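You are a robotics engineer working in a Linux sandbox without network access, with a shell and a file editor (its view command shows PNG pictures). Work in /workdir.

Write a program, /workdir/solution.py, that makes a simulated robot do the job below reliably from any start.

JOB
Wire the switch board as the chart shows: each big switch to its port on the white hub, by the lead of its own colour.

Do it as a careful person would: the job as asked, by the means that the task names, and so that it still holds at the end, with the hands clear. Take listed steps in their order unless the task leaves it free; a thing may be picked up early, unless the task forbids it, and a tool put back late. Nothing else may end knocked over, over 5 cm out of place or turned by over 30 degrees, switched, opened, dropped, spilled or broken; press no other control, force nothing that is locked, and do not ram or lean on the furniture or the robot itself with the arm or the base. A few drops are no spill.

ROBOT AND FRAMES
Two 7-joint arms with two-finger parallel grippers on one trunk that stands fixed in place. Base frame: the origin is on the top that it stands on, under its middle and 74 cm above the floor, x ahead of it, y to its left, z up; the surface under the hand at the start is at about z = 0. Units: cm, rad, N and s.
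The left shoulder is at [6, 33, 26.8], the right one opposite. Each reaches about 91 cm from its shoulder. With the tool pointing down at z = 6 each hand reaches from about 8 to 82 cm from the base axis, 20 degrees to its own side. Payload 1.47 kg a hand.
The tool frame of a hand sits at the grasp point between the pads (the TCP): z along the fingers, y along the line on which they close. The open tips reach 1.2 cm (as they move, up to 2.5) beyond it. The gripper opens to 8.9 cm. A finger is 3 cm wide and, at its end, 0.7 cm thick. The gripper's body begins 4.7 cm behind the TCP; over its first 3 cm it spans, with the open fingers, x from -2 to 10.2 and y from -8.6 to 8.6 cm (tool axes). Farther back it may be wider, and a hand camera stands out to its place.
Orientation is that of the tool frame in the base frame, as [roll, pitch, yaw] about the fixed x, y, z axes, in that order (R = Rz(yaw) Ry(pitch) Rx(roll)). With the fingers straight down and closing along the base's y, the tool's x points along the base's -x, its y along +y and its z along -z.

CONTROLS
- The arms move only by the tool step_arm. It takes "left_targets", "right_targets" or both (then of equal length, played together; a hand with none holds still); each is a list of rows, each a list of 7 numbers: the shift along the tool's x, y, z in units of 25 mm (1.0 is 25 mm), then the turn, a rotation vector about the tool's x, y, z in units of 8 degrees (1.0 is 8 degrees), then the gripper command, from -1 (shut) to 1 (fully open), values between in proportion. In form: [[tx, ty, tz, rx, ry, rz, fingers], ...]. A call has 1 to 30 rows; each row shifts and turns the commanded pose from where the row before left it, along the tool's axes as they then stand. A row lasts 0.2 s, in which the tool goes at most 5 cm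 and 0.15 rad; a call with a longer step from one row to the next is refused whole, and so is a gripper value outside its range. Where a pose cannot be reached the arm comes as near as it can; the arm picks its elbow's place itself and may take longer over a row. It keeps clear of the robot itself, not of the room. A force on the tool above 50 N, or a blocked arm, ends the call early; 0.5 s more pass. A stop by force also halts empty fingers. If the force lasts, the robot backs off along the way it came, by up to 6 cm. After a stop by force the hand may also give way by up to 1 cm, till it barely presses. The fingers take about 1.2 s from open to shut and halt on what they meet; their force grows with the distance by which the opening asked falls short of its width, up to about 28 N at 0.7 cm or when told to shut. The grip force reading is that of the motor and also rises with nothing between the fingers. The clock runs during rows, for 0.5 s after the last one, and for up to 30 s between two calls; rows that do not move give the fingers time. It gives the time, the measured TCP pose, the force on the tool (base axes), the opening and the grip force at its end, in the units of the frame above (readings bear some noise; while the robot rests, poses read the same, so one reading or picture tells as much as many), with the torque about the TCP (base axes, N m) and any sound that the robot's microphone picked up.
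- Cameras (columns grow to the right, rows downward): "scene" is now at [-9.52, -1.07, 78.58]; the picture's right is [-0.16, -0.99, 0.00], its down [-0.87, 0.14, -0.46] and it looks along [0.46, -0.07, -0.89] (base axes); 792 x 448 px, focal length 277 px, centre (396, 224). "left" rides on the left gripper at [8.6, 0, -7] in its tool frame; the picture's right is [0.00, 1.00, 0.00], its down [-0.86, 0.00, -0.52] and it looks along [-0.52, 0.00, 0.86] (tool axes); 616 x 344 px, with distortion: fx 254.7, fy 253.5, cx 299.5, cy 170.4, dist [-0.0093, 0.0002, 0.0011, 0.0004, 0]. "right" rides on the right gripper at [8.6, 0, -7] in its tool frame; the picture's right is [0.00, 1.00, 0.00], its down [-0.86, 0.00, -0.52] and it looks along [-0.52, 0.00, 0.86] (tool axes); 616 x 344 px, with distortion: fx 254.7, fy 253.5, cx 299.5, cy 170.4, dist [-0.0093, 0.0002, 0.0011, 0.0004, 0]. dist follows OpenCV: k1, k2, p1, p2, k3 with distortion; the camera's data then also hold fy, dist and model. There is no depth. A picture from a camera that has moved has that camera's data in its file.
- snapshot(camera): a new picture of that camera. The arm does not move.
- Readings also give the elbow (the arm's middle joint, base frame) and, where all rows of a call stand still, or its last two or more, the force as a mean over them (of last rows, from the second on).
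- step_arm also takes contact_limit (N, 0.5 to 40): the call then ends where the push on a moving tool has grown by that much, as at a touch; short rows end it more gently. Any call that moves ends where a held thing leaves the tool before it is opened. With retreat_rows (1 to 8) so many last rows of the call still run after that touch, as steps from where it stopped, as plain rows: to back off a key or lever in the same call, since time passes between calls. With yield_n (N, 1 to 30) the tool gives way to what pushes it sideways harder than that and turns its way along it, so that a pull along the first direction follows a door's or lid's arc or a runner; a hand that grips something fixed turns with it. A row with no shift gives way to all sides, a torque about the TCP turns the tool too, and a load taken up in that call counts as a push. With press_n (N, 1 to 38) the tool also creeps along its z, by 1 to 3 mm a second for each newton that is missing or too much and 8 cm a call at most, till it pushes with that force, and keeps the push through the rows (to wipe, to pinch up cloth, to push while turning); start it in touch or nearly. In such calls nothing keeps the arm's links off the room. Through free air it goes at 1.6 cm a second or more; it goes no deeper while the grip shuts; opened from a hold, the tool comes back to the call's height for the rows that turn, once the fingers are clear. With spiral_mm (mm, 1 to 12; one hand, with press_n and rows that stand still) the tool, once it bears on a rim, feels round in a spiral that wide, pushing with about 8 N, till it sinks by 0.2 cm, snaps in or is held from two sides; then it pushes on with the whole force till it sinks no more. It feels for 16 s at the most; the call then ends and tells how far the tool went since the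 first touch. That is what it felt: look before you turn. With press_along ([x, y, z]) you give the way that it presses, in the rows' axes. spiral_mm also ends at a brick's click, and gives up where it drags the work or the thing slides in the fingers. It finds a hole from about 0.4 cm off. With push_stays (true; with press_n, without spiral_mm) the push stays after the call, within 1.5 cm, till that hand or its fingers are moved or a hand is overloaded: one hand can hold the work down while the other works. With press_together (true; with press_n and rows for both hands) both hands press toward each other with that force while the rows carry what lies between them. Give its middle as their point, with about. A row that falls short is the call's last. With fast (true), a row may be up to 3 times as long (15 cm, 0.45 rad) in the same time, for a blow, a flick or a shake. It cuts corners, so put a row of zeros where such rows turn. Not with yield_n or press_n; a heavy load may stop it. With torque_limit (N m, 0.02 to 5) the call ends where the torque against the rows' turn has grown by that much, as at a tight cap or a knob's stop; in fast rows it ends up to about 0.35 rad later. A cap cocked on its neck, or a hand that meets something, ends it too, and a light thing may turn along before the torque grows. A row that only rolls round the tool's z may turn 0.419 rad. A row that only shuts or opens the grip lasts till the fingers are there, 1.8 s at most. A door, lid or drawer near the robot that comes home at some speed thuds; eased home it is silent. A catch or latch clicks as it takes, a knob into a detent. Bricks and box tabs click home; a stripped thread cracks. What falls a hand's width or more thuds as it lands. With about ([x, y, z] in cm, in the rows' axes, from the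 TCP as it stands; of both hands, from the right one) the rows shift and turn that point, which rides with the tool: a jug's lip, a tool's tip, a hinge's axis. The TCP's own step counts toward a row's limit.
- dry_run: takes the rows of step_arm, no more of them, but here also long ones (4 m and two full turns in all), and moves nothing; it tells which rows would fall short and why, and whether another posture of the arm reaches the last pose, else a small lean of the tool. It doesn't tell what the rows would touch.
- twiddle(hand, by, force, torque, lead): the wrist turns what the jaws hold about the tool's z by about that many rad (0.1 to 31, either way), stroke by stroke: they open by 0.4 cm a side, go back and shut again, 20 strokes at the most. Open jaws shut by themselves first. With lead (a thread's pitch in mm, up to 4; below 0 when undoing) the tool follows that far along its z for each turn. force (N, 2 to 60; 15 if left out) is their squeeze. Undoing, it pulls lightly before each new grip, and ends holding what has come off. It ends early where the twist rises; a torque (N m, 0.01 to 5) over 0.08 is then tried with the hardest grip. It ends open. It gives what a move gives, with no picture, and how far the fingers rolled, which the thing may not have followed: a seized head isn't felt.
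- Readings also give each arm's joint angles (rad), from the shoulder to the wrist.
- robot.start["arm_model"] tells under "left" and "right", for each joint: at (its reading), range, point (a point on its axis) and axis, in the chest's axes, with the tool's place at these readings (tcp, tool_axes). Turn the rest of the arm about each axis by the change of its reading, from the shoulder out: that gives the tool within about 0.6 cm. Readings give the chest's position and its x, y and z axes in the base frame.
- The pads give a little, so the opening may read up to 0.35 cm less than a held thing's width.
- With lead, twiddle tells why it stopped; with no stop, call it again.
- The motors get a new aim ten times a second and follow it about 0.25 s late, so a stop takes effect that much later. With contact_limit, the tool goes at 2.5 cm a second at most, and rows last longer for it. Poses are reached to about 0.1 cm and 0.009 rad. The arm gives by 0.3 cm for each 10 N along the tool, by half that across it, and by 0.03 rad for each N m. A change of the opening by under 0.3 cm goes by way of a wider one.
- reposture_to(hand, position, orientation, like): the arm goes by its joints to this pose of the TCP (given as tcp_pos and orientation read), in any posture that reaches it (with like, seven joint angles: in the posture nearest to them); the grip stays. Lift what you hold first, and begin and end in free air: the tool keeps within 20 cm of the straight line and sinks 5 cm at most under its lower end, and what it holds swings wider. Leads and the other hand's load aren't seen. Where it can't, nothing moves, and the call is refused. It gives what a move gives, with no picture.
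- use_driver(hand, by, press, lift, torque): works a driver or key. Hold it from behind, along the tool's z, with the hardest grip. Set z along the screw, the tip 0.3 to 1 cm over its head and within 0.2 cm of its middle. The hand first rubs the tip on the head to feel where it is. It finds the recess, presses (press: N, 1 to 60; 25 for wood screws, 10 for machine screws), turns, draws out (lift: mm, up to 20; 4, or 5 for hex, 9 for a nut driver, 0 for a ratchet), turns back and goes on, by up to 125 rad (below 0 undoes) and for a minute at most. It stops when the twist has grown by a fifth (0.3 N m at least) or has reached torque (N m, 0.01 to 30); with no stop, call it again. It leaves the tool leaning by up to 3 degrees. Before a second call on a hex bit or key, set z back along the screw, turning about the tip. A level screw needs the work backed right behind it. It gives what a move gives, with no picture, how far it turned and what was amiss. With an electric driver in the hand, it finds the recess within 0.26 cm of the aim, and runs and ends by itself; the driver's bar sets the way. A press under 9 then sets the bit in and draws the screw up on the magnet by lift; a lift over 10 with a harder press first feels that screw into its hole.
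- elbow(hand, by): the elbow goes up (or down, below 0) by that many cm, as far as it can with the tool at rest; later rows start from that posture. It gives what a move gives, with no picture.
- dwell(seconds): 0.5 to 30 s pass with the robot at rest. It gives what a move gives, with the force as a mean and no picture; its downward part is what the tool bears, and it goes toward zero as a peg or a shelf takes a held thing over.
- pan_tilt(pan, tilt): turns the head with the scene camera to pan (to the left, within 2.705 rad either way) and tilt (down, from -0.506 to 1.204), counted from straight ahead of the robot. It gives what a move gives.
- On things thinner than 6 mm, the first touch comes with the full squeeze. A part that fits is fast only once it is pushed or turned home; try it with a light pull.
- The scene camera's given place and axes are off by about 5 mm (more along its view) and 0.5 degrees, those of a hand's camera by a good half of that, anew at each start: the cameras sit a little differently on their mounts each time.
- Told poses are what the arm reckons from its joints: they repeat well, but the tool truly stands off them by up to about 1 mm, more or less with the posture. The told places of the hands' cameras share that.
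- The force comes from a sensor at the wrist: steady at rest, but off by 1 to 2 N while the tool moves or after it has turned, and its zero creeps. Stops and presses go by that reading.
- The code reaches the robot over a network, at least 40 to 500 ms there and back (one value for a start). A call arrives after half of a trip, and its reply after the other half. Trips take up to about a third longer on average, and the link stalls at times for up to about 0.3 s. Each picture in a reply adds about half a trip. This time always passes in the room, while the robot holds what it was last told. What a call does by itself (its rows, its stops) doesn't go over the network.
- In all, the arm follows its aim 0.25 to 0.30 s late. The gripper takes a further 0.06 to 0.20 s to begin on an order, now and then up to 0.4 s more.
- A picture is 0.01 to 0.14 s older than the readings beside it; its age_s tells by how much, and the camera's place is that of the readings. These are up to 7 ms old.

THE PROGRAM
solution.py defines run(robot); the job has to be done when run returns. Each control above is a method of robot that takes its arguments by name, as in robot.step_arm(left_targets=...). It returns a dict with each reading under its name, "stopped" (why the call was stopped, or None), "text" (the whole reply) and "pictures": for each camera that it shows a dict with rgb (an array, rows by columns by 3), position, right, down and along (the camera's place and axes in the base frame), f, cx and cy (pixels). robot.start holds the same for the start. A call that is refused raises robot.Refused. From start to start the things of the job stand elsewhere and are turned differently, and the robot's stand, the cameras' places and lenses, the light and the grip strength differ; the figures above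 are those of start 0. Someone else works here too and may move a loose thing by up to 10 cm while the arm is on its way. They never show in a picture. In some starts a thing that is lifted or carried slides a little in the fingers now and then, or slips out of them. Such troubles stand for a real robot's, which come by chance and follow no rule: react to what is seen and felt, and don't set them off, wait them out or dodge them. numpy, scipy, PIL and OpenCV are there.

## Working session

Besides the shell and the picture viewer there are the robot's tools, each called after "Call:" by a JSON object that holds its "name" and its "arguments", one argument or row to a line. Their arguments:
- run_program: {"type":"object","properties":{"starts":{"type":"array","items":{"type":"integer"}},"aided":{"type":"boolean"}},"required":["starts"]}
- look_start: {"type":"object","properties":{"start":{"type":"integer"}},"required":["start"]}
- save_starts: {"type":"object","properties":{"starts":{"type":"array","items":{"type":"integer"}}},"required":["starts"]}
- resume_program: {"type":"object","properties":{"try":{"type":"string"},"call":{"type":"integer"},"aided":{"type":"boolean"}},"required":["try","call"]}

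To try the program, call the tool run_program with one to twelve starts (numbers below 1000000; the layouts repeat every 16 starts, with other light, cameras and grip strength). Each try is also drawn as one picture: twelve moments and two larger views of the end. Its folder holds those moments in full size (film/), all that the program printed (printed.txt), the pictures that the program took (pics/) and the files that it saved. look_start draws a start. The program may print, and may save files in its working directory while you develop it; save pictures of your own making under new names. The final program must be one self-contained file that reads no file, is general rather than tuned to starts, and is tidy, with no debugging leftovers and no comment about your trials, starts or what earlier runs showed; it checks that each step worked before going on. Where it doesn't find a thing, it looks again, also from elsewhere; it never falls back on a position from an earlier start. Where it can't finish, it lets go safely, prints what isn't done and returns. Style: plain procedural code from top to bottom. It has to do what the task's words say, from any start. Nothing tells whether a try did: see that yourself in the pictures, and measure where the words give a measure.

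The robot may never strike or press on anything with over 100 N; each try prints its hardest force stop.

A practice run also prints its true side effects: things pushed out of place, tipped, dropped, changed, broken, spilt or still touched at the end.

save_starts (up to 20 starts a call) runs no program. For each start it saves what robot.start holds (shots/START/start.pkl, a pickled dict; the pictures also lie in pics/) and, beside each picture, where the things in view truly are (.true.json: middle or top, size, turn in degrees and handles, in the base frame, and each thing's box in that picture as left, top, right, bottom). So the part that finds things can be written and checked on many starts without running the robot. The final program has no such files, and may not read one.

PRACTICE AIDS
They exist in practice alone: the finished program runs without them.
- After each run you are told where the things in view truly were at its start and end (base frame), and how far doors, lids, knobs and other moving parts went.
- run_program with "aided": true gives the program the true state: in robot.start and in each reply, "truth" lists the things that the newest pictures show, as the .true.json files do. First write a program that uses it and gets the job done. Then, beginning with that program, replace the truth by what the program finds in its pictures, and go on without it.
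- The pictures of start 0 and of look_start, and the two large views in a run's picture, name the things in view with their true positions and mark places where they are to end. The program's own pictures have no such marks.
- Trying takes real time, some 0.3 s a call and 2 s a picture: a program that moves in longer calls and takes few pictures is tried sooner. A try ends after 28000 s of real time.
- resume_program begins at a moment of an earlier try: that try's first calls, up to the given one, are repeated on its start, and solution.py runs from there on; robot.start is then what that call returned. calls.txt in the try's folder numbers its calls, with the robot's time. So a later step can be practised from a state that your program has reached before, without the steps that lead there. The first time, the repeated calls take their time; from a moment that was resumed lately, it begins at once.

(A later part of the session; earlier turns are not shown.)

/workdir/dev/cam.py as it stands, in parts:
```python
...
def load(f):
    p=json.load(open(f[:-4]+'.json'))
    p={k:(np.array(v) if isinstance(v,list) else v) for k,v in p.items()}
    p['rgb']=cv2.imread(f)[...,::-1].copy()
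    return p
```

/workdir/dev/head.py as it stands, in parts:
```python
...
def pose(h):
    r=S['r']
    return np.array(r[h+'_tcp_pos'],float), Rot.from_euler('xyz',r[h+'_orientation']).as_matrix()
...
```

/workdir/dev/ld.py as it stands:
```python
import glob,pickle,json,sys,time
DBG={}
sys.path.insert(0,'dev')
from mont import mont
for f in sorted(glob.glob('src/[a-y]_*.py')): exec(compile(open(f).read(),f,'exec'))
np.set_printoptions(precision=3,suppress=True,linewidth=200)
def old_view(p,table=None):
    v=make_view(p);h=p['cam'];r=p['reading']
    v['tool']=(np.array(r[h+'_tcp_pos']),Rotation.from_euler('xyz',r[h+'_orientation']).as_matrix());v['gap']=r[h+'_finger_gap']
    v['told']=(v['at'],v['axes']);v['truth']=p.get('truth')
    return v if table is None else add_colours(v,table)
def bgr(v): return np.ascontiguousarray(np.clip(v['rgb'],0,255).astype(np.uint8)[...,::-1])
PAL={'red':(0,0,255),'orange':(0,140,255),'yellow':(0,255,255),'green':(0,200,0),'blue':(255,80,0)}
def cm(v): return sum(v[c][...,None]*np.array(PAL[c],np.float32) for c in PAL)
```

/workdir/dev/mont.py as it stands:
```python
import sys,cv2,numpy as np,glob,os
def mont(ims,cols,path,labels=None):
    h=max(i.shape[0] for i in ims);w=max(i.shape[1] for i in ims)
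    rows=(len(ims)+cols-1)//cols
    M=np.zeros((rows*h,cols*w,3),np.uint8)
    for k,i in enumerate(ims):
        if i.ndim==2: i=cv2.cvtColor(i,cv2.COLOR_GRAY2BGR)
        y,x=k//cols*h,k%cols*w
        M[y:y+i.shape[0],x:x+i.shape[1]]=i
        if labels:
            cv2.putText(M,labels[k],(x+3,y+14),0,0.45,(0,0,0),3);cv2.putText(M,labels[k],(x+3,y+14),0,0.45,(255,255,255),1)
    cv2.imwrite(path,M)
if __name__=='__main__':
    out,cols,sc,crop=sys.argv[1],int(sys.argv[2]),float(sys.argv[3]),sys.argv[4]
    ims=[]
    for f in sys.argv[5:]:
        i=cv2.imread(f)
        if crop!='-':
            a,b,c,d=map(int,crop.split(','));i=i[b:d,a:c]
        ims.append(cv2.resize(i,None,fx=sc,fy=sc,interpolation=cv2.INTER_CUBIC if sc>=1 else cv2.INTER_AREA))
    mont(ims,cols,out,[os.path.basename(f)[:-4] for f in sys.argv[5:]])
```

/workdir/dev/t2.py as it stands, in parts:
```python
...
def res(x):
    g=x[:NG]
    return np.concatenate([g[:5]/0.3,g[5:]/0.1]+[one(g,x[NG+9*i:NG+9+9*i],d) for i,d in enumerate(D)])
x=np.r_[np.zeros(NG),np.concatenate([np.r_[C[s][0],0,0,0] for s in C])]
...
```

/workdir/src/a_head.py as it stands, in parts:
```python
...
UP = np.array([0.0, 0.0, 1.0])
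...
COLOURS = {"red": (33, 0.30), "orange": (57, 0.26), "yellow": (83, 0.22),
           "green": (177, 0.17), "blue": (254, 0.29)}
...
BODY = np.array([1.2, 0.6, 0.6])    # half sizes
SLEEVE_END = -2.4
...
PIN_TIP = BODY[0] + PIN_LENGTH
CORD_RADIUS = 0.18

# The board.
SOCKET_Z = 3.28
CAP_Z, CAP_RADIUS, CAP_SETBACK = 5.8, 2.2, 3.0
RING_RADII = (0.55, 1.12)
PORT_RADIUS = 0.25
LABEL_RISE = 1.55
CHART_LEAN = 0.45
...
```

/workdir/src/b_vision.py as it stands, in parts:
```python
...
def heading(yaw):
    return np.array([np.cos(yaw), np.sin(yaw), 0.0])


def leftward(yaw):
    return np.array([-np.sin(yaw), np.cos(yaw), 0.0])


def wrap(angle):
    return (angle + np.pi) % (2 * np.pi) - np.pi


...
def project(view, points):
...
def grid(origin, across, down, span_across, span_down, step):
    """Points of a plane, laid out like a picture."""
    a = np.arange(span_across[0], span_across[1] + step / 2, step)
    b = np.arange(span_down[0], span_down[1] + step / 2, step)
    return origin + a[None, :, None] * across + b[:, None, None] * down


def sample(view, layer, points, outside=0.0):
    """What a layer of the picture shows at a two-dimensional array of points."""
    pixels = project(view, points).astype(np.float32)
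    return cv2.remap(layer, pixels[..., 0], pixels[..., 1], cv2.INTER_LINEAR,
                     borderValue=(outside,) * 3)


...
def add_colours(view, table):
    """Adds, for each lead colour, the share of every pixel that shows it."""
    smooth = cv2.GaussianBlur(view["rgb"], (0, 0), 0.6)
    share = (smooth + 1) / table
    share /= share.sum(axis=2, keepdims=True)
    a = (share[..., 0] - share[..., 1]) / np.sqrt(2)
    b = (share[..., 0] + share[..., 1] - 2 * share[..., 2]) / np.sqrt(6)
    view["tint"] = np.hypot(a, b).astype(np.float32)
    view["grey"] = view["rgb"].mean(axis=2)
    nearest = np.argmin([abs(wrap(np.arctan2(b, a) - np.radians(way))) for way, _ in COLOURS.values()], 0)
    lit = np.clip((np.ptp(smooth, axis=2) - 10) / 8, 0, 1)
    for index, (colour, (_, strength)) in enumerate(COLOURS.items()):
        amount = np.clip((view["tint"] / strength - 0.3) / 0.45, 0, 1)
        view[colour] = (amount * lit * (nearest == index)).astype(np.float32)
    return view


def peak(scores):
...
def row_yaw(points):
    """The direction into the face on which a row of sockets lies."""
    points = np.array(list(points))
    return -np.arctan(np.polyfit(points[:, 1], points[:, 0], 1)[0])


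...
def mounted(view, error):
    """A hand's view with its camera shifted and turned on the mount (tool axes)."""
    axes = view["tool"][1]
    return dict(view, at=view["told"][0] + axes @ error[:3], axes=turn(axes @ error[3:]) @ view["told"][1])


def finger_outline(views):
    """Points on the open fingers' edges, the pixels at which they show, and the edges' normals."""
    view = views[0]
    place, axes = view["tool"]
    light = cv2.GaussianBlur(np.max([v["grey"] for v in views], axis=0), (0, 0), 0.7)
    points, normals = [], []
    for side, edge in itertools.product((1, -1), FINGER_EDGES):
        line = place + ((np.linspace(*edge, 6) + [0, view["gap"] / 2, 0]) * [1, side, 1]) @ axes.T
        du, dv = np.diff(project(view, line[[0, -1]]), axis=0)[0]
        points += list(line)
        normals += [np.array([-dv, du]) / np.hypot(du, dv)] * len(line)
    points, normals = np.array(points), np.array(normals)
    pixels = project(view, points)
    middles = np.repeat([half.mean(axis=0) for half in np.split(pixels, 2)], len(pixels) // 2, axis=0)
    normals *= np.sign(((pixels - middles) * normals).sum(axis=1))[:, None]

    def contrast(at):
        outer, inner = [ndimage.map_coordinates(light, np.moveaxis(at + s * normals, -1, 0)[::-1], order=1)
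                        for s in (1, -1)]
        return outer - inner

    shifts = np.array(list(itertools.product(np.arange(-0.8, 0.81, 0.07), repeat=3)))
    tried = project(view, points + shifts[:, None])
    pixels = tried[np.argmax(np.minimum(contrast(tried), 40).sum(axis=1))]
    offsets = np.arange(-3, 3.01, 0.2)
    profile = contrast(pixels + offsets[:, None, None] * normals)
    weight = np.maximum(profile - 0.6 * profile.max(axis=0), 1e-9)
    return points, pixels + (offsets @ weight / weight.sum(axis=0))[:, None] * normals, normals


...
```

```bash
cd /workdir && sed -n '/^def run/,$p' runs/004_start0/solution.py; cut -c1-230 runs/004_start0/printed.txt | sed -n '50,95p'; python3 dev/mont.py v/a.png 4 3 220,150,380,300 runs/004_start0/pics/0{10,13,18,23,55,59,64,69}_left.png
```

```text
def run(robot):
    keep(robot.start); h='left'; S['watch']=['red plug']
    a=np.radians(3);e=np.array([np.cos(a),np.sin(a),0])
    move(robot,'right',[35,-30,30],ori(),1)
    g=np.array([37.2,12.8,2.6])-0.7*e
    move(robot,h,g+[0,0,4],ori(a),-0.4)
    move(robot,h,g,ori(a),-0.4,step=1)
    move(robot,h,g,ori(a),-1)
    rel(robot,h,[0,0,4],-1,step=1)
    b=np.radians(1)
    move(robot,h,[42.5,0,6.6],ori(b),-1,step=2)
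    move(robot,h,[43.3,0,5.22],ori(b),-1,step=2)
    snap(robot,h)
    for i in range(20):
        r=rel(robot,h,[0.15,0.0026,0],-1,tag='in')
        if i%3==1: snap(robot,h)
        if abs(r['left_wrist_force'][0])>20: break
    snap(robot,h)
    for i in range(12):
        r=rel(robot,h,[-0.25,-0.0043,0],-1,tag='out')
    snap(robot,h)
    for dy,dz in [(.1,0),(.2,0),(.3,0),(-.1,0),(-.2,0),(-.3,0),(0,.1),(0,.2),(0,.3),(0,-.1),(0,-.2)]:
        move(robot,h,[43,dy,5.22+dz],ori(b),-1,step=0.5,tag='at')
        r=rel(robot,h,[1.3,0.022,0],-1,step=0.15,tag=f'try {dy} {dz}')
        snap(robot,h)
        r=rel(robot,h,[-1.6,-0.027,0],-1,step=0.4,tag='back')
back l [42.7    0.095  5.22 ] err [-0.05  -0.015  0.02 ] [-0.001 -0.     0.002] F [-0.3, -0.3, -0.2] [0.05, -0.06, -0.01] gap 1.2 27.8 t 60.6 elb [18.0, 24.09, 52.6] []
at l [43.    0.2   5.22] err [-0.01 -0.07  0.  ] [-0.001  0.002  0.002] F [-0.4, -0.3, -0.3] [0.03, -0.06, -0.01] gap 1.2 28.0 t 61.8 elb [18.21, 24.09, 52.51] []
try 0.2 0 l [44.3    0.222  5.22 ] err [-0.64  -0.102 -0.09 ] [ 0.003  0.012 -0.003] F [-10.0, 0.0, 2.1] [0.0, 0.11, -0.01] gap 1.2 28.2 t 64.6 elb [18.7, 23.92, 52.1] []
snap 10 left [('r', [44.3, 0.1, 3.1], 91.0, 89), ('r', [37.6, 6.9, 0.6], 139.0, 89)]
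back l [42.7    0.195  5.22 ] err [-0.1   -0.045 -0.02 ] [-0.001 -0.     0.002] F [-0.2, -0.3, -0.2] [0.03, -0.04, 0.0] gap 1.2 28.4 t 67.2 elb [18.01, 24.21, 52.61] []
at l [43.    0.3   5.22] err [-0.08 -0.01  0.01] [-0.001  0.002  0.002] F [-0.4, -0.2, -0.1] [0.03, -0.06, -0.01] gap 1.2 27.8 t 68.3 elb [18.12, 24.22, 52.49] []
try 0.3 0 l [44.3    0.322  5.22 ] err [-0.65  -0.102  0.   ] [ 0.003  0.01  -0.002] F [-9.3, 1.1, 2.1] [0.01, 0.05, 0.03] gap 1.2 28.3 t 71.1 elb [18.4, 23.7, 52.19] []
snap 11 left [('r', [44.3, 0.2, 3.2], 91.0, 90), ('r', [37.6, 6.9, 0.6], 139.0, 89)]
back l [42.7    0.295  5.22 ] err [-0.1   -0.085  0.06 ] [0.001 0.    0.001] F [-0.2, 0.1, -0.5] [-0.01, -0.04, -0.01] gap 1.2 27.7 t 73.7 elb [17.69, 23.99, 52.6] []
at l [43.   -0.1   5.22] err [-0.15 -0.01  0.05] [0.001 0.002 0.001] F [-0.3, -0.2, -0.2] [0.02, -0.04, -0.01] gap 1.2 28.0 t 74.8 elb [17.99, 23.77, 52.52] []
try -0.1 0 l [44.3   -0.078  5.22 ] err [-0.28  -0.042  0.07 ] [0.002 0.003 0.001] F [-3.7, 0.9, 1.9] [0.04, -0.05, 0.03] gap 1.2 27.7 t 77.5 elb [18.58, 23.62, 52.09] []
snap 12 left [('r', [44.7, -0.1, 3.3], 91.0, 90), ('r', [37.6, 6.9, 0.6], 139.0, 89)]
back l [42.7   -0.105  5.22 ] err [-0.13  -0.035  0.04 ] [-0.001 -0.     0.002] F [-0.2, -0.1, -0.3] [0.02, -0.03, 0.0] gap 1.2 27.8 t 80.2 elb [17.8, 23.91, 52.51] []
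at l [43.   -0.2   5.22] err [-0.14 -0.09  0.04] [-0.001  0.002  0.002] F [-0.3, -0.1, -0.3] [0.02, -0.05, -0.01] gap 1.2 28.1 t 81.3 elb [18.0, 23.79, 52.43] []
try -0.2 0 l [44.3   -0.178  5.22 ] err [-0.52  -0.002  0.02 ] [0.005 0.009 0.001] F [-7.3, 1.8, 2.3] [0.05, 0.01, 0.05] gap 1.2 27.8 t 84.1 elb [18.58, 23.6, 52.09] []
snap 13 left [('r', [44.4, -0.2, 3.2], 91.0, 90), ('r', [37.6, 6.9, 0.6], 139.0, 89)]
back l [42.7   -0.205  5.22 ] err [-0.15  -0.075  0.02 ] [0.001 0.    0.001] F [0.0, 0.0, -0.1] [-0.01, -0.02, -0.01] gap 1.2 28.3 t 86.7 elb [17.9, 23.88, 52.5] []
at l [43.   -0.3   5.22] err [-0.19 -0.01 -0.01] [0.001 0.001 0.001] F [-0.3, 0.0, 0.0] [0.01, -0.05, -0.01] gap 1.2 27.9 t 87.9 elb [18.1, 23.81, 52.4] []
try -0.3 0 l [44.3   -0.278  5.22 ] err [-0.58   0.028 -0.02 ] [0.004 0.007 0.003] F [-7.7, 2.9, 3.8] [0.07, -0.02, 0.08] gap 1.2 28.5 t 90.6 elb [18.6, 23.61, 52.1] []
snap 14 left [('r', [44.4, -0.3, 3.2], 91.0, 90), ('r', [37.6, 6.9, 0.6], 139.0, 89)]
back l [42.7   -0.305  5.22 ] err [-0.21  -0.045  0.02 ] [-0.    -0.     0.001] F [-0.1, -0.3, 0.0] [0.03, -0.03, 0.0] gap 1.2 27.7 t 93.2 elb [17.98, 23.9, 52.51] []
at l [43.    0.    5.32] err [-0.19 -0.02  0.01] [-0.     0.002  0.003] F [-0.2, -0.2, -0.4] [0.03, -0.03, 0.0] gap 1.2 28.2 t 94.5 elb [17.99, 23.99, 52.5] []
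try 0 0.1 l [44.3    0.022  5.32 ] err [-0.36  -0.112 -0.03 ] [ 0.001  0.005 -0.002] F [-2.4, -2.1, -1.2] [0.0, 0.0, -0.06] gap 1.2 27.5 t 97.2 elb [18.6, 23.8, 52.11] []
snap 15 left [('r', [44.6, -0.1, 3.3], 91.0, 90), ('r', [37.6, 6.9, 0.6], 139.0, 89)]
back l [42.7   -0.005  5.32 ] err [-0.31  -0.085  0.06 ] [-0.    -0.     0.002] F [-0.2, -0.1, -0.3] [0.01, -0.04, -0.01] gap 1.2 27.8 t 99.8 elb [17.8, 24.09, 52.59] []
at l [43.    0.    5.42] err [-0.22 -0.03  0.02] [-0.     0.002  0.004] F [-0.3, -0.1, -0.2] [0.0, -0.04, -0.01] gap 1.2 27.8 t 101.0 elb [18.0, 24.13, 52.61] []
try 0 0.2 l [44.3    0.022  5.42 ] err [-0.53  -0.072 -0.04 ] [ 0.     0.007 -0.002] F [-3.5, -1.2, -1.7] [-0.02, 0.05, -0.04] gap 1.2 27.7 t 103.7 elb [18.59, 23.91, 52.2] []
snap 16 left [('r', [44.4, -0.1, 3.4], 91.0, 90), ('r', [37.6, 6.9, 0.6], 139.0, 89)]
back l [42.7   -0.005  5.42 ] err [-0.32  -0.035  0.   ] [-0.     0.002  0.002] F [-0.3, -0.2, -0.3] [0.03, -0.05, -0.02] gap 1.2 27.5 t 106.3 elb [17.81, 24.21, 52.69] []
at l [43.    0.    5.52] err [-0.28 -0.02 -0.01] [-0.     0.002  0.002] F [-0.3, -0.1, -0.2] [0.01, -0.05, -0.01] gap 1.2 27.9 t 107.5 elb [17.91, 24.2, 52.62] []
try 0 0.3 l [44.3    0.022  5.52 ] err [-0.58  -0.052 -0.08 ] [0.001 0.007 0.   ] F [-3.4, -0.6, -1.3] [-0.01, 0.03, -0.02] gap 1.2 28.0 t 110.2 elb [18.59, 24.0, 52.19] []
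snap 17 left [('r', [44.4, -0.1, 3.4], 91.0, 90), ('r', [37.6, 6.9, 0.6], 139.0, 89)]
back l [42.7   -0.005  5.52 ] err [-0.4    0.015  0.02 ] [-0.    -0.     0.002] F [-0.2, -0.1, -0.2] [0.02, -0.04, -0.01] gap 1.2 27.8 t 112.8 elb [17.71, 24.3, 52.7] []
at l [43.    0.    5.12] err [-0.32 -0.07  0.05] [-0.     0.002  0.002] F [-0.3, -0.1, -0.3] [0.02, -0.05, -0.01] gap 1.2 27.7 t 114.2 elb [18.09, 24.1, 52.5] []
try 0 -0.1 l [44.3    0.022  5.12 ] err [-0.63  -0.092 -0.01 ] [-0.001  0.003  0.   ] F [-4.5, 0.3, 1.7] [-0.01, -0.01, 0.0] gap 1.2 27.5 t 117.0 elb [18.49, 23.61, 52.22] []
snap 18 left [('r', [44.3, -0.1, 3.1], 91.0, 90), ('r', [37.6, 6.9, 0.6], 139.0, 89)]
back l [42.7   -0.005  5.12 ] err [-0.35  -0.035  0.01 ] [0.001 0.002 0.002] F [-0.1, 0.1, -0.3] [-0.01, -0.03, -0.01] gap 1.2 27.7 t 119.6 elb [17.82, 23.89, 52.62] []
at l [43.    0.    5.02] err [-0.33 -0.    0.  ] [0.001 0.002 0.002] F [-0.3, -0.3, -0.3] [0.04, -0.05, -0.01] gap 1.2 28.0 t 120.7 elb [17.99, 23.79, 52.5] []
try 0 -0.2 l [44.3    0.022  5.02 ] err [-0.66  -0.092 -0.04 ] [ 0.002  0.005 -0.002] F [-5.9, 0.0, 1.4] [0.03, 0.03, 0.0] gap 1.2 27.5 t 123.5 elb [18.61, 23.61, 52.11] []
snap 19 left [('r', [44.3, -0.1, 3.0], 91.0, 90), ('r', [37.6, 6.9, 0.6], 139.0, 89)]
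back l [42.7   -0.005  5.02 ] err [-0.38  -0.055 -0.01 ] [0.    0.002 0.002] F [-0.2, -0.3, -0.2] [0.03, -0.03, -0.01] gap 1.2 28.1 t 126.2 elb [17.78, 23.9, 52.61] []
```

View /workdir/v/a.png

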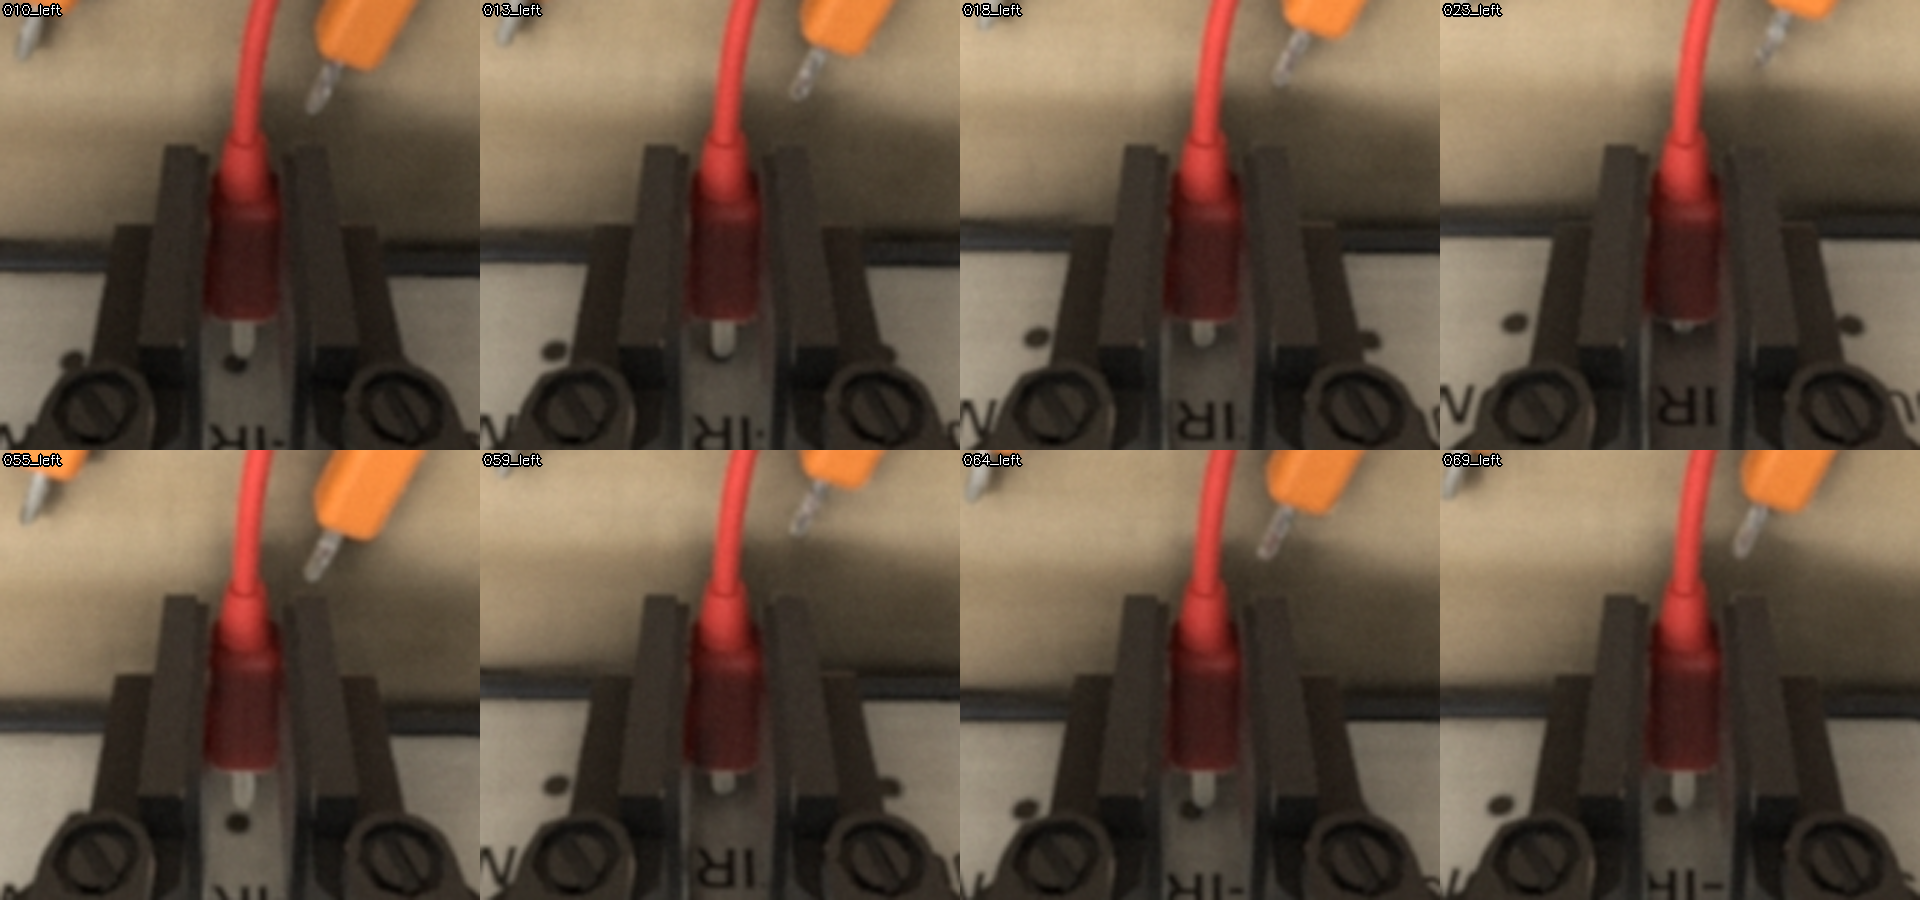

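```bash
cd /workdir && sed -i 's|g\[:5\]/0.3,g\[5:\]/0.1\]|g[:5]/0.3,[(g[5]-0.02)/0.005],g[6:]/0.1]|' dev/t2.py && python3 dev/t2.py | cut -c1-200 | sed -n '2p;$p'; python3 - <<'E'
import pickle,json,glob,numpy as np
st=pickle.load(open('/workdir/shots/0/start.pkl','rb'))
print(st['arm_model']['left'])
for s in range(16):
    st=pickle.load(open(f'/workdir/shots/{s}/start.pkl','rb'))
    T={}
    for f in glob.glob(f'/workdir/shots/{s}/pics/*.true.json'):
        j=json.load(open(f))
        for t in (j if isinstance(j,list) else j.get('things',j)):
            T[(t['name'],tuple(t.get('centre',t.get('top'))))]=t
    b=[t['centre'] for t in T.values() if t['name']=='switch board']
    print(s,st['left_joint angles'][6],st['right_joint angles'][6],b,[(t['name'][0],*t['centre'][:2],round(t['yaw']%180-90),round(float(np.hypot(t['centre'][0]-6,t['centre'][1]+33)))) for t in T.values() if t['name'] in('yellow plug','red plug')])
E
```

```text
[-0.297  0.009  0.05  -0.047  0.121  0.021 -0.008 -0.     0.008] [0.093 0.068 0.038 0.06  0.082 0.005 0.013 0.011 0.033 0.019 0.015 0.022 0.001 0.001 0.001 0.029 0.017 0.002]
[ 0.154 -0.051 -0.038 -0.    -0.002 -0.004 -0.013 -0.017  0.001] [0.221 0.11  0.246 0.003 0.004 0.003 0.067 0.045 0.004]
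{'at': [0.4304, -0.36181, -0.08692, 2.20522, -0.03054, 1.29887, -2.78188], 'range': [[-3.05433, 3.05433], [-2.02458, 2.05949], [-3.05433, 3.05433], [-0.05236, 3.15905], [-3.05433, 3.05433], [-1.65806, 3.10669], [-3.05433, 3.05433]], 'point': [[6.0, 33.0, 0.0], [6.0, 33.0, 0.0], [-3.43, 37.33, 27.41], [1.21, 35.7, 29.26], [34.14, 23.65, 27.46], [34.14, 23.65, 27.46], [41.25, 20.99, 17.75]], 'axis': [[0.0, 0.0, -1.0], [0.4172, 0.9088, 0.0], [0.3217, -0.1477, -0.9353], [0.3419, 0.9392, -0.0307], [-0.9018, 0.3372, 0.2702], [0.3499, 0.9368, -0.0013], [0.002, 0.0006, 1.0]], 'slides': [False, False, False, False, False, False, False], 'tcp': [41.22, 20.98, 2.77], 'tool_axes': [[-1.0, -0.0023, 0.002], [-0.0023, 1.0, -0.0006], [-0.002, -0.0006, -1.0]]}
0 -2.782 -2.423 [] [('y', 34.1, 25.5, 31, 65), ('y', 35.3, 20.1, 29, 61), ('r', 37.2, 12.8, 3, 55), ('r', 35.6, 8.0, 5, 51)]
1 -2.581 -2.417 [] [('y', 23.5, 23.7, 16, 59), ('y', 22.2, 18.4, 19, 54), ('r', 29.9, 14.5, -4, 53), ('r', 30.1, 9.2, -3, 49)]
2 -2.635 -2.487 [] [('y', 27.8, 25.0, 26, 62), ('y', 30.8, 21.0, 27, 59), ('r', 32.7, 15.3, -4, 55), ('r', 31.6, 9.9, -5, 50)]
3 -2.805 -2.421 [] [('y', 33.1, 29.9, 15, 68), ('y', 34.5, 24.5, 15, 64), ('r', 35.2, 13.4, 4, 55), ('r', 35.5, 8.0, 4, 51)]
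4 2.813 -2.466 [] [('y', 33.9, 28.8, 37, 68), ('y', 37.2, 24.4, 37, 65), ('r', 33.4, 18.2, 27, 58), ('r', 35.0, 13.4, 32, 55)]
5 -2.709 -2.421 [[45.1, -0.4, 3.1]] [('y', 28.0, 26.6, 15, 64), ('y', 29.4, 21.2, 15, 59), ('r', 29.6, 12.5, 23, 51), ('r', 31.8, 7.5, 23, 48)]
6 2.761 -2.567 [[49.9, 12.4, 3.1]] [('y', 35.3, 33.8, 27, 73), ('y', 36.6, 32.9, 39, 73), ('r', 30.5, 21.0, 26, 59), ('r', 32.3, 15.2, 2, 55)]
7 -2.786 -2.628 [[50.1, 8.5, 3.1]] [('y', 39.5, 32.6, 0, 74), ('y', 39.5, 27.1, 0, 69), ('r', 35.2, 16.6, -16, 58), ('r', 33.7, 11.4, -16, 52)]
8 -2.707 -2.409 [[46.0, 1.0, 3.1]] [('y', 36.3, 27.6, 10, 68), ('y', 37.2, 22.1, 10, 63), ('r', 34.9, 17.9, 25, 59), ('r', 37.3, 12.9, 25, 56)]
9 -2.627 -2.447 [[51.0, 1.0, 3.1]] [('y', 32.7, 18.1, 5, 58), ('y', 33.1, 12.6, 5, 53), ('r', 42.5, 19.2, -9, 64), ('r', 41.6, 13.7, -9, 59)]
10 -2.698 -2.571 [] [('y', 33.8, 27.7, 13, 67), ('y', 35.1, 22.4, 13, 63), ('r', 34.8, 14.2, -6, 55), ('r', 34.1, 8.8, -6, 50)]
11 -2.787 -2.409 [] [('y', 28.9, 26.9, 10, 64), ('y', 29.9, 21.5, 10, 60), ('r', 31.7, 14.6, -9, 54), ('r', 30.9, 9.1, -9, 49)]
12 -2.77 -2.41 [[50.1, -0.4, 3.1]] [('y', 37.9, 23.6, -13, 65), ('y', 36.7, 18.3, -13, 60), ('r', 35.1, 13.4, 4, 55), ('r', 35.5, 8.0, 4, 51)]
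13 -2.749 -2.573 [] [('y', 35.0, 24.6, 21, 64), ('y', 37.0, 19.4, 21, 61), ('r', 29.8, 12.7, 8, 52), ('r', 30.0, 7.7, 9, 47)]
14 -2.803 -2.529 [] [('y', 36.2, 28.0, 9, 68), ('y', 37.1, 22.6, 9, 64), ('r', 30.5, 13.5, 14, 53), ('r', 31.9, 8.2, 14, 49)]
15 -2.704 -2.407 [[45.5, -1.3, 3.1]] [('y', 35.8, 28.0, -14, 68), ('y', 34.4, 22.7, -14, 63), ('r', 31.7, 13.3, 12, 53), ('r', 32.8, 7.9, 12, 49)]
```

```bash
cd /workdir && python3 - <<'E'
s=open('src/a_head.py').read()
a=s.index('FINGER_EDGES')
s=s[:a]+'''FINGER_EDGES = [((1.62, 0.27, 0.9), (1.62, 0.52, 0.9)), ((0.9, 0.05, 1.16), (-0.9, 0.05, 1.16)),
                ((-1.57, 0.05, 0.6), (-1.57, 0.05, -1.2)), ((1.62, 0.65, -0.1), (1.62, 0.65, 0.8))]
'''
s=s.replace('SOCKET_Z = 3.28','SOCKET_Z = 3.3')
open('src/a_head.py','w').write(s)
E
cat > src/c_plugs.py <<'E'


# ---------------------------------------------------------------- seeing plugs
# A plug's pose is [x, y, z, yaw, pitch, roll]; its pin points along yaw and rises with pitch.

def plug_axes(plug):
    return Rotation.from_euler("ZYX", [plug[3], -plug[4], plug[5]]).as_matrix()


def outside(corners, pixels):
    """How far pixels lie outside the convex outline of some corners; below 0 is inside."""
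    hull = cv2.convexHull(corners.astype(np.float32), returnPoints=False)[:, 0]
    edges = corners[np.roll(hull, -1)] - corners[hull]
    normals = edges[:, ::-1] * [1, -1] / np.maximum(np.linalg.norm(edges, axis=1, keepdims=True), 1e-9)
    return (normals @ pixels.T - (normals * corners[hull]).sum(axis=1, keepdims=True)).max(axis=0)


def plug_outline(view, plug, pixels, parts=(BODY_CORNERS, SLEEVE_CORNERS, STUB_CORNERS)):
    axes = plug_axes(plug)
    return np.min([outside(project(view, plug[:3] + part @ axes.T), pixels) for part in parts], axis=0)


def pixels_per_cm(view, place):
    return view["focal"][0] / max((place - view["at"]) @ view["axes"][:, 2], 1.0)


def window(view, colour, place):
    """The pixels around a place, how much each shows a colour, and how freely it could."""
    corners = project(view, place + np.array(list(itertools.product((-3.4, 3.4), (-3.4, 3.4), (-1, 1)))))
    size = view["grey"].shape[::-1]
    (left, top), (right, bottom) = np.clip([corners.min(axis=0), corners.max(axis=0)], 0, size).astype(int)
    rows, cols = np.mgrid[top:bottom, left:right].reshape(2, -1)
    own = view[colour][rows, cols]
    hidden = cv2.dilate(np.max([view[name] for name in [*COLOURS, "fingers"] if name != colour], axis=0), None)
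    return np.c_[cols, rows].astype(float), own, np.maximum(1 - hidden[rows, cols], own > 0.8)


def plug_misfit(view, plug, seen):
    pixels, own, free = seen
    return (np.clip(0.5 - plug_outline(view, plug, pixels) / 2, 0, 1) - own) * (0.15 + 0.85 * free)


def fit_plug(views, colour, plug, slack):
    """The pose near a given one whose outline fits best; slack is how far each part may stray."""
    windows = []
    for view in views:
        pixels, own, free = window(view, colour, plug[:3])
        near = plug_outline(view, plug, pixels) < 0.8 * pixels_per_cm(view, plug[:3])
        windows.append((pixels[near], own[near], free[near]))
    spread = np.diag(slack)[np.flatnonzero(slack)]

    def misfit(x):
        return np.concatenate([x, *(plug_misfit(view, plug + x @ spread, seen) for view, seen in zip(views, windows))])

    return plug + least_squares(misfit, np.zeros(len(spread)), x_scale=0.3, ftol=1e-4, max_nfev=25).x @ spread


def plug_score(view, colour, plug):
    """From 0 to 1, how surely a view shows a plug of this colour in this pose."""
    pixels, own, free = window(view, colour, plug[:3])
    scale = pixels_per_cm(view, plug[:3])
    body = plug_outline(view, plug, pixels, [BODY_CORNERS]) / scale
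    whole = plug_outline(view, plug, pixels) / scale
    inner, tail, rim = body < -0.08, (whole < 0) & (body > 0), (whole > 0.2) & (whole < 0.7)
    if inner.sum() < 0.8 * scale ** 2:
        return 0.0
    filled, tailed, spilt = [(own[part].sum() + 0.5) / (free[part].sum() + 1) for part in (inner, tail, rim)]
    return min(filled, 2.2 * own[inner].mean(), 0.4 + tailed, 1.3 - 1.2 * spilt, 1.0)


def find_plugs(view, colour, points):
    """The plugs of a colour that lie on a level grid of points, the surest first."""
    step = np.linalg.norm(points[0, 1] - points[0, 0])
    own = sample(view, view[colour], points) > 0.4
    coloured = sample(view, view["tint"], points) > 0.07
    round_brush = cv2.getStructuringElement(cv2.MORPH_ELLIPSE, (round(0.4 / step) * 2 + 1,) * 2)
    solid = cv2.morphologyEx(own.astype(np.uint8), cv2.MORPH_CLOSE, round_brush) & coloured
    width = cv2.GaussianBlur(cv2.distanceTransform(solid, cv2.DIST_L2, 5) * step, (0, 0), 0.25 / step)
    plugs = []
    for _ in range(8):
        place = points[np.unravel_index(np.argmax(width), width.shape)]
        if width.max() < 0.33:
            break
        seen = window(view, colour, place)
        tries = [np.r_[place + shift * heading(yaw), yaw, 0, 0]
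                 for yaw in np.arange(-np.pi, np.pi, np.pi / 9) for shift in (-0.4, 0.4)]
        tries.sort(key=lambda plug: np.sum(plug_misfit(view, plug, seen) ** 2))
        other_way = next(plug for plug in tries if abs(wrap(plug[3] - tries[0][3])) > 1)
        plug = min((fit_plug([view], colour, start, FLAT) for start in (tries[0], other_way)),
                   key=lambda plug: np.sum(plug_misfit(view, plug, seen) ** 2))
        score = plug_score(view, colour, plug)
        if score > 0.75 and all(np.linalg.norm(plug[:3] - other[:3]) > 1.0 for _, other in plugs):
            plugs.append((score, plug))
            width[(abs((points - plug[:3]) @ plug_axes(plug)) < [2.2, 0.8, 1]).all(axis=2)] = 0
        else: DBG.setdefault('rej',[]).append((colour,plug,score))
        width[np.linalg.norm(points - place, axis=2) < max(0.7, 1.5 * width.max())] = 0
    DBG['sc']=sorted([s for s,_ in plugs])[::-1]
    return [plug for _, plug in sorted(plugs, key=lambda found: -found[0])]
E
python3 - <<'E'
s=open('/workdir/src/a_head.py').read()
s=s.replace('''CORD_RADIUS = 0.18
''','''CORD_RADIUS = 0.18
SIGNS = np.array(list(itertools.product((1, -1), repeat=3)))
BODY_CORNERS = np.concatenate([SIGNS * (BODY - 0.08 + 0.08 * axis) for axis in np.eye(3)])
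RING = np.array([(0, np.cos(angle), np.sin(angle)) for angle in np.arange(10) * np.pi / 5])
SLEEVE_CORNERS = np.r_[0.42 * RING + [-BODY[0], 0, 0], 0.3 * RING + [SLEEVE_END, 0, 0]]
STUB_CORNERS = np.r_[CORD_RADIUS * RING + [SLEEVE_END, 0, 0], CORD_RADIUS * RING + [SLEEVE_END - 0.8, 0, 0]]
FLAT = (1, 1, 0, 0.5, 0, 0)    # how far a fit may change the pose of a plug that lies flat
''')
open('/workdir/src/a_head.py','w').write(s)
s=open('/workdir/src/b_vision.py').read()
s=s.replace('''        view[colour] = (amount * lit * (nearest == index)).astype(np.float32)
''','''        view[colour] = (amount * lit * (nearest == index)).astype(np.float32)
    view["fingers"] = ((smooth.max(axis=2) < 0.55 * table.mean()) & (view["tint"] < 0.12)).astype(np.float32)
    view["fingers"][:round(view["centre"][1])] = 0
''')
open('/workdir/src/b_vision.py','w').write(s)
E
cat >> dev/ld.py <<'E'
def draw_plug(im,v,plug,sc=1,col=(255,255,255),off=(0,0)):
    A=plug_axes(plug)
    for part in (BODY_CORNERS,SLEEVE_CORNERS,np.array([[1.2,0,0],[2.6,0,0],[2.6,0,.01]])):
        h=cv2.convexHull(((project(v,plug[:3]+part@A.T)-off+0.5)*sc-0.5).astype(np.float32))
        cv2.polylines(im,[(h*16).astype(np.int32)],True,col,1,cv2.LINE_AA,4)
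def crop_plug(v,plug,half=45,sc=3,draw=True):
    c=project(v,plug[:3]).round().astype(int);im=cv2.copyMakeBorder(bgr(v),400,400,400,400,0)
    c=np.clip(c,-300,[900,640])
    im=cv2.resize(im[c[1]+400-half:c[1]+400+half,c[0]+400-half:c[0]+400+half],None,fx=sc,fy=sc,interpolation=cv2.INTER_CUBIC)
    if draw: draw_plug(im,v,plug,sc,off=c-half)
    return im
def terr(T,colour,plug):
    L=[t for t in T or [] if t['name']==colour+' plug']
    if not L: return np.full(4,99.)
    t=min(L,key=lambda t:np.linalg.norm(t['centre']-plug[:3]))
    d=plug[:3]+0.1*heading(plug[3])-t['centre']
    return np.array([d@heading(plug[3]),d@leftward(plug[3]),d[2],(np.degrees(plug[3])-t['yaw'])%180-90])
E
cat > dev/t5.py <<'E'
exec(open('dev/ld.py').read())
C=pickle.load(open('dev/cal005b.pkl','rb'))
ims=[];lb=[];EE=[]
for s in C:
    P=pickle.load(open(f'runs/005_start{s}/mypics.pkl','rb'))
    err,so,tab=C[s];yaw=row_yaw(so.values())
    v=mounted(old_view(P[0],tab),err);im=(0.5*bgr(v)+0.5*cm(v)).astype(np.uint8)
    pts=grid(so[1]*[1,1,0]+0.6*UP,leftward(yaw),heading(yaw),(-45,45),(-42,-0.6),0.1)
    t0=time.time();DBG.clear();o=[]
    for c in COLOURS:
        L=find_plugs(v,c,pts)
        for p,sc in zip(L,DBG['sc']):
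            e=terr(v['truth'],c,p);draw_plug(im,v,p)
            if abs(e[:2]).max()>0.3 or abs(e[3])>6 or sc<0.9 or abs(wrap(p[3]))>1: o.append((c,p[:4],e,round(sc,2)))
            else: EE.append(e)
        if len(L)!=2: o.append((c,len(L)))
    print(s,'%.1fs'%(time.time()-t0),o,[(c[0],round(float(sc),2)) for c,p,sc in DBG.get('rej',[]) if sc>0.5])
    ims.append(im);lb.append(str(s))
print(np.mean(EE,0),np.std(EE,0))
mont(ims,3,'v/a.png',lb)
E
python3 dev/t5.py
```

```text
0 1.5s [('red', array([ 26.809, -38.276,   0.6  ,   1.812]), array([-42.73 ,  19.605,   0.   , -81.16 ]), np.float32(0.9)), ('red', array([36.885, 12.748,  0.6  ,  0.061]), array([-0.218, -0.033,  0.   ,  0.501]), np.float32(0.85)), ('red', array([35.334,  7.939,  0.6  ,  0.089]), array([-0.171, -0.037,  0.   ,  0.077]), np.float32(0.83)), ('red', array([ 40.822, -39.053,   0.6  ,  -2.162]), array([36.252, 30.567,  0.   , 51.118]), np.float32(0.78)), ('red', 4), ('orange', array([40.273,  2.18 ,  0.6  , -0.313]), array([-0.141,  0.006,  0.   ,  2.054]), np.float32(0.85)), ('orange', array([39.293, -3.053,  0.6  , -0.36 ]), array([-0.146,  0.065,  0.   ,  1.391]), np.float32(0.84)), ('yellow', array([33.719, 25.319,  0.6  ,  0.547]), array([-0.32 ,  0.044,  0.   ,  0.351]), np.float32(0.95)), ('green', array([ 39.165, -15.566,   0.6  ,  -0.028]), array([-0.133, -0.073,  0.   , -2.577]), np.float32(0.89)), ('green', array([ 38.649, -10.261,   0.6  ,   0.088]), array([-0.056, -0.048,  0.   , -1.97 ]), np.float32(0.89))] [('r', 0.74), ('r', 0.68), ('r', 0.76)]
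1 1.4s [('red', array([29.605, 14.587,  0.6  , -0.057]), array([-0.2  ,  0.07 ,  0.   ,  0.724]), np.float32(0.88)), ('red', array([29.846,  9.245,  0.6  , -0.034]), array([-0.155,  0.036,  0.   ,  1.077]), np.float32(0.87)), ('red', array([ 30.19 , -37.813,   0.6  ,   1.091]), array([-41.566, -21.776,   0.   ,  65.516]), np.float32(0.81)), ('red', array([ 31.049, -39.293,   0.6  ,  -0.209]), array([ 11.067, -47.246,   0.   ,  -8.947]), np.float32(0.78)), ('red', 4), ('orange', array([27.768,  3.367,  0.6  ,  0.239]), array([-0.231,  0.047,  0.   ,  0.701]), np.float32(0.9)), ('orange', array([29.079, -1.979,  0.6  ,  0.224]), array([-0.133, -0.028,  0.   , -0.157]), np.float32(0.82))] [('r', 0.7)]
2 1.2s [('red', array([32.419, 15.355,  0.6  , -0.059]), array([-0.183,  0.039,  0.   ,  0.64 ]), np.float32(0.89)), ('red', array([31.347,  9.946,  0.6  , -0.071]), array([-0.156,  0.028,  0.   ,  0.919]), np.float32(0.89)), ('red', array([ 35.428, -38.912,   0.6  ,  -2.438]), array([28.741, 39.711,  0.   , 45.285]), np.float32(0.79)), ('red', array([ 35.502, -37.821,   0.6  ,   1.134]), array([-41.5  , -23.706,   0.   ,  69.998]), np.float32(0.78)), ('red', 4), ('orange', array([32.246,  0.832,  0.6  ,  0.12 ]), array([-0.16 , -0.037,  0.   , -0.103]), np.float32(0.85))] [('r', 0.7), ('r', 0.78)]
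3 1.5s [('red', array([34.83 , 13.385,  0.6  ,  0.069]), array([-0.27 ,  0.01 ,  0.   , -0.019]), np.float32(0.89)), ('red', array([ 36.406, -38.931,   0.6  ,  -0.116]), array([  6.419, -46.513,   0.   , -10.63 ]), np.float32(0.8)), ('red', array([ 35.391, -38.599,   0.6  ,  -3.158]), array([-0.567, 46.594,  0.   , -4.954]), np.float32(0.75)), ('red', array([ 36.313, -40.033,   0.6  ,  -1.912]), array([45.096, 16.827,  0.   , 66.466]), np.float32(0.75)), ('red', 5), ('orange', array([34.182,  1.211,  0.6  ,  0.016]), array([-0.318,  0.017,  0.   , -0.076]), np.float32(0.93)), ('orange', array([34.318, -4.302,  0.6  , -0.003]), array([-0.182, -0.003,  0.   , -1.197]), np.float32(0.89)), ('yellow', array([32.73 , 29.662,  0.6  ,  0.264]), array([-0.319, -0.133,  0.   ,  0.143]), np.float32(0.95))] [('r', 0.76), ('r', 0.65), ('r', 0.7)]
4 1.4s [('red', array([ 21.657, -33.069,   0.6  ,   1.864]), array([-40.54 ,  26.187,   0.   ,  74.776]), np.float32(1.0)), ('red', array([ 36.484, -33.621,   0.6  ,  -0.079]), array([  5.284, -46.758,   0.   , -36.519]), np.float32(0.78)), ('red', 4), ('yellow', array([33.603, 28.434,  0.6  ,  0.649]), array([-0.358, -0.112,  0.   ,  0.193]), np.float32(0.96))] [('r', 0.73), ('r', 0.66), ('r', 0.73), ('r', 0.67)]
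5 1.5s [('red', array([31.595,  7.34 ,  0.6  ,  0.4  ]), array([-0.151, -0.067,  0.   , -0.074]), np.float32(0.87)), ('red', array([ 35.97 , -38.179,   0.6  ,   0.72 ]), array([-26.887, -37.09 ,   0.   ,  18.256]), np.float32(0.79)), ('red', 3), ('orange', array([34.164,  2.094,  0.6  ,  0.118]), array([-0.135,  0.021,  0.   , -0.217]), np.float32(0.88)), ('orange', array([33.888, -3.063,  0.6  , -0.047]), array([-0.114,  0.027,  0.   , -0.718]), np.float32(0.86))] [('r', 0.81), ('r', 0.78), ('r', 0.67), ('r', 0.71), ('r', 0.74)]
6 1.8s [('red', array([ 26.862, -27.946,   0.6  ,   2.006]), array([-36.723,  23.134,   0.   , -67.044]), np.float32(0.98)), ('red', array([31.882, 15.038,  0.6  ,  0.138]), array([-0.337, -0.103,  0.   ,  5.899]), np.float32(0.93)), ('red', array([ 40.629, -28.21 ,   0.6  ,  -2.056]), array([34.625, 27.601,  0.   , 60.221]), np.float32(0.79)), ('red', 4), ('orange', array([39.071, 13.044,  0.6  , -0.078]), array([-0.131,  0.026,  0.   ,  1.523]), np.float32(0.89)), ('yellow', array([36.112, 33.105,  0.6  ,  0.095]), array([ -0.366,   0.25 ,   0.   , -33.577]), np.float32(0.87)), ('yellow', 1)] [('r', 0.73), ('r', 0.76), ('r', 0.72), ('r', 0.71), ('y', 1.0), ('y', 0.94), ('y', 0.88), ('y', 0.94), ('y', 0.72)]
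7 1.5s [('red', array([ 26.775, -33.208,   0.6  ,   1.851]), array([-40.856,  18.987,   0.   , -57.952]), np.float32(1.0)), ('red', array([34.967, 16.661,  0.6  , -0.26 ]), array([-0.141, -0.   ,  0.   ,  1.122]), np.float32(0.85)), ('red', array([33.357, 11.393,  0.6  , -0.263]), array([-0.229, -0.096,  0.   ,  0.914]), np.float32(0.84)), ('red', array([ 40.618, -33.585,   0.6  ,  -2.012]), array([37.835, 25.448,  0.   , 80.746]), np.float32(0.77)), ('red', 4), ('orange', array([41.01 ,  7.981,  0.6  , -0.151]), array([-0.184, -0.063,  0.   ,  1.362]), np.float32(0.88)), ('orange', array([39.995,  2.576,  0.6  , -0.156]), array([-0.198, -0.071,  0.   ,  1.073]), np.float32(0.86))] [('r', 0.59), ('r', 0.74), ('r', 0.76), ('r', 0.98), ('y', 0.93)]
9 1.5s [('red', array([ 26.936, -38.635,   0.6  ,   1.812]), array([-47.226,  26.727,   0.   , -67.198]), np.float32(0.9)), ('red', array([41.429, 13.767,  0.6  , -0.122]), array([-0.078,  0.046,  0.   ,  2.009]), np.float32(0.86)), ('red', array([ 40.884, -39.088,   0.6  ,  -2.152]), array([44.618, 28.377,  0.   , 65.708]), np.float32(0.78)), ('red', array([ 41.99 , -39.769,   0.6  ,  -0.192]), array([ 10.675, -52.415,   0.   ,  -1.989]), np.float32(0.76)), ('red', 5), ('orange', array([38.913,  4.036,  0.6  , -0.021]), array([-0.188,  0.03 ,  0.   ,  0.817]), np.float32(0.86)), ('orange', array([38.719, -1.466,  0.6  , -0.035]), array([-0.182,  0.024,  0.   ,  0.004]), np.float32(0.85)), ('green', array([35.825, -9.759,  0.6  ,  0.36 ]), array([-0.12 , -0.087,  0.   , -1.368]), np.float32(0.88)), ('green', array([ 37.909, -14.85 ,   0.6  ,   0.348]), array([-0.037, -0.11 ,  0.   , -2.079]), np.float32(0.88))] [('r', 0.65), ('b', 0.95), ('b', 0.61), ('b', 0.7), ('b', 0.6)]
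11 1.5s [('red', array([31.403, 14.617,  0.6  , -0.144]), array([-0.197, -0.026,  0.   ,  0.729]), np.float32(0.87)), ('red', array([30.554,  9.189,  0.6  , -0.144]), array([-0.255,  0.038,  0.   ,  0.721]), np.float32(0.85)), ('red', array([ 35.381, -38.812,   0.6  ,  -2.096]), array([39.32 , 27.882,  0.   , 68.935]), np.float32(0.75)), ('red', array([ 36.465, -39.371,   0.6  ,  -0.149]), array([ 12.804, -47.107,   0.   ,   0.457]), np.float32(0.75)), ('red', 4), ('orange', array([32.746,  4.488,  0.6  ,  0.563]), array([-0.313,  0.01 ,  0.   , -0.724]), np.float32(0.87)), ('orange', array([35.755, -0.123,  0.6  ,  0.543]), array([-0.173,  0.021,  0.   , -1.868]), np.float32(0.84)), ('green', array([ 33.23 , -13.496,   0.6  ,   0.377]), array([-0.094, -0.027,  0.   , -1.388]), np.float32(0.89))] [('r', 0.78), ('r', 0.8), ('r', 0.74), ('r', 0.76)]
12 1.4s [('red', array([ 26.777, -38.305,   0.6  ,   1.741]), array([-44.053,  16.456,   0.   , -84.228]), np.float32(0.9)), ('red', array([34.737, 13.314,  0.6  ,  0.093]), array([-0.269, -0.052,  0.   ,  1.345]), np.float32(0.87)), ('red', array([ 41.8  , -39.14 ,   0.6  ,  -0.074]), array([  9.866, -46.546,   0.   ,  -8.237]), np.float32(0.77)), ('red', 4), ('orange', array([37.617,  3.452,  0.6  , -0.121]), array([-0.275, -0.094,  0.   ,  1.089]), np.float32(0.88)), ('orange', array([36.91 , -1.988,  0.6  , -0.13 ]), array([-0.288, -0.039,  0.   ,  0.528]), np.float32(0.86)), ('yellow', array([37.457, 23.466,  0.6  , -0.216]), array([-0.304, -0.226,  0.   ,  0.616]), np.float32(0.96)), ('yellow', array([36.256, 18.159,  0.6  , -0.217]), array([-0.303, -0.233,  0.   ,  0.569]), np.float32(0.95))] [('r', 0.75), ('r', 0.7), ('r', 0.68), ('r', 0.72)]
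14 1.6s [('red', array([31.578,  8.014,  0.6  ,  0.257]), array([-0.258, -0.098,  0.   ,  0.739]), np.float32(0.86)), ('red', array([30.308, 13.373,  0.6  ,  0.267]), array([-0.119, -0.072,  0.   ,  1.305]), np.float32(0.85)), ('red', array([ 36.307, -39.235,   0.6  ,  -0.11 ]), array([  9.699, -46.662,   0.   , -20.316]), np.float32(0.79)), ('red', 3), ('orange', array([34.272, -2.854,  0.6  ,  0.254]), array([-0.16 , -0.092,  0.   , -1.444]), np.float32(0.85)), ('orange', array([32.681,  2.416,  0.6  ,  0.267]), array([-0.256, -0.093,  0.   , -0.73 ]), np.float32(0.84))] [('r', 0.75), ('r', 0.67), ('r', 0.73), ('r', 0.71), ('r', 0.68)]
[-0.158 -0.05   0.    -0.376] [0.076 0.052 0.    1.017]
```

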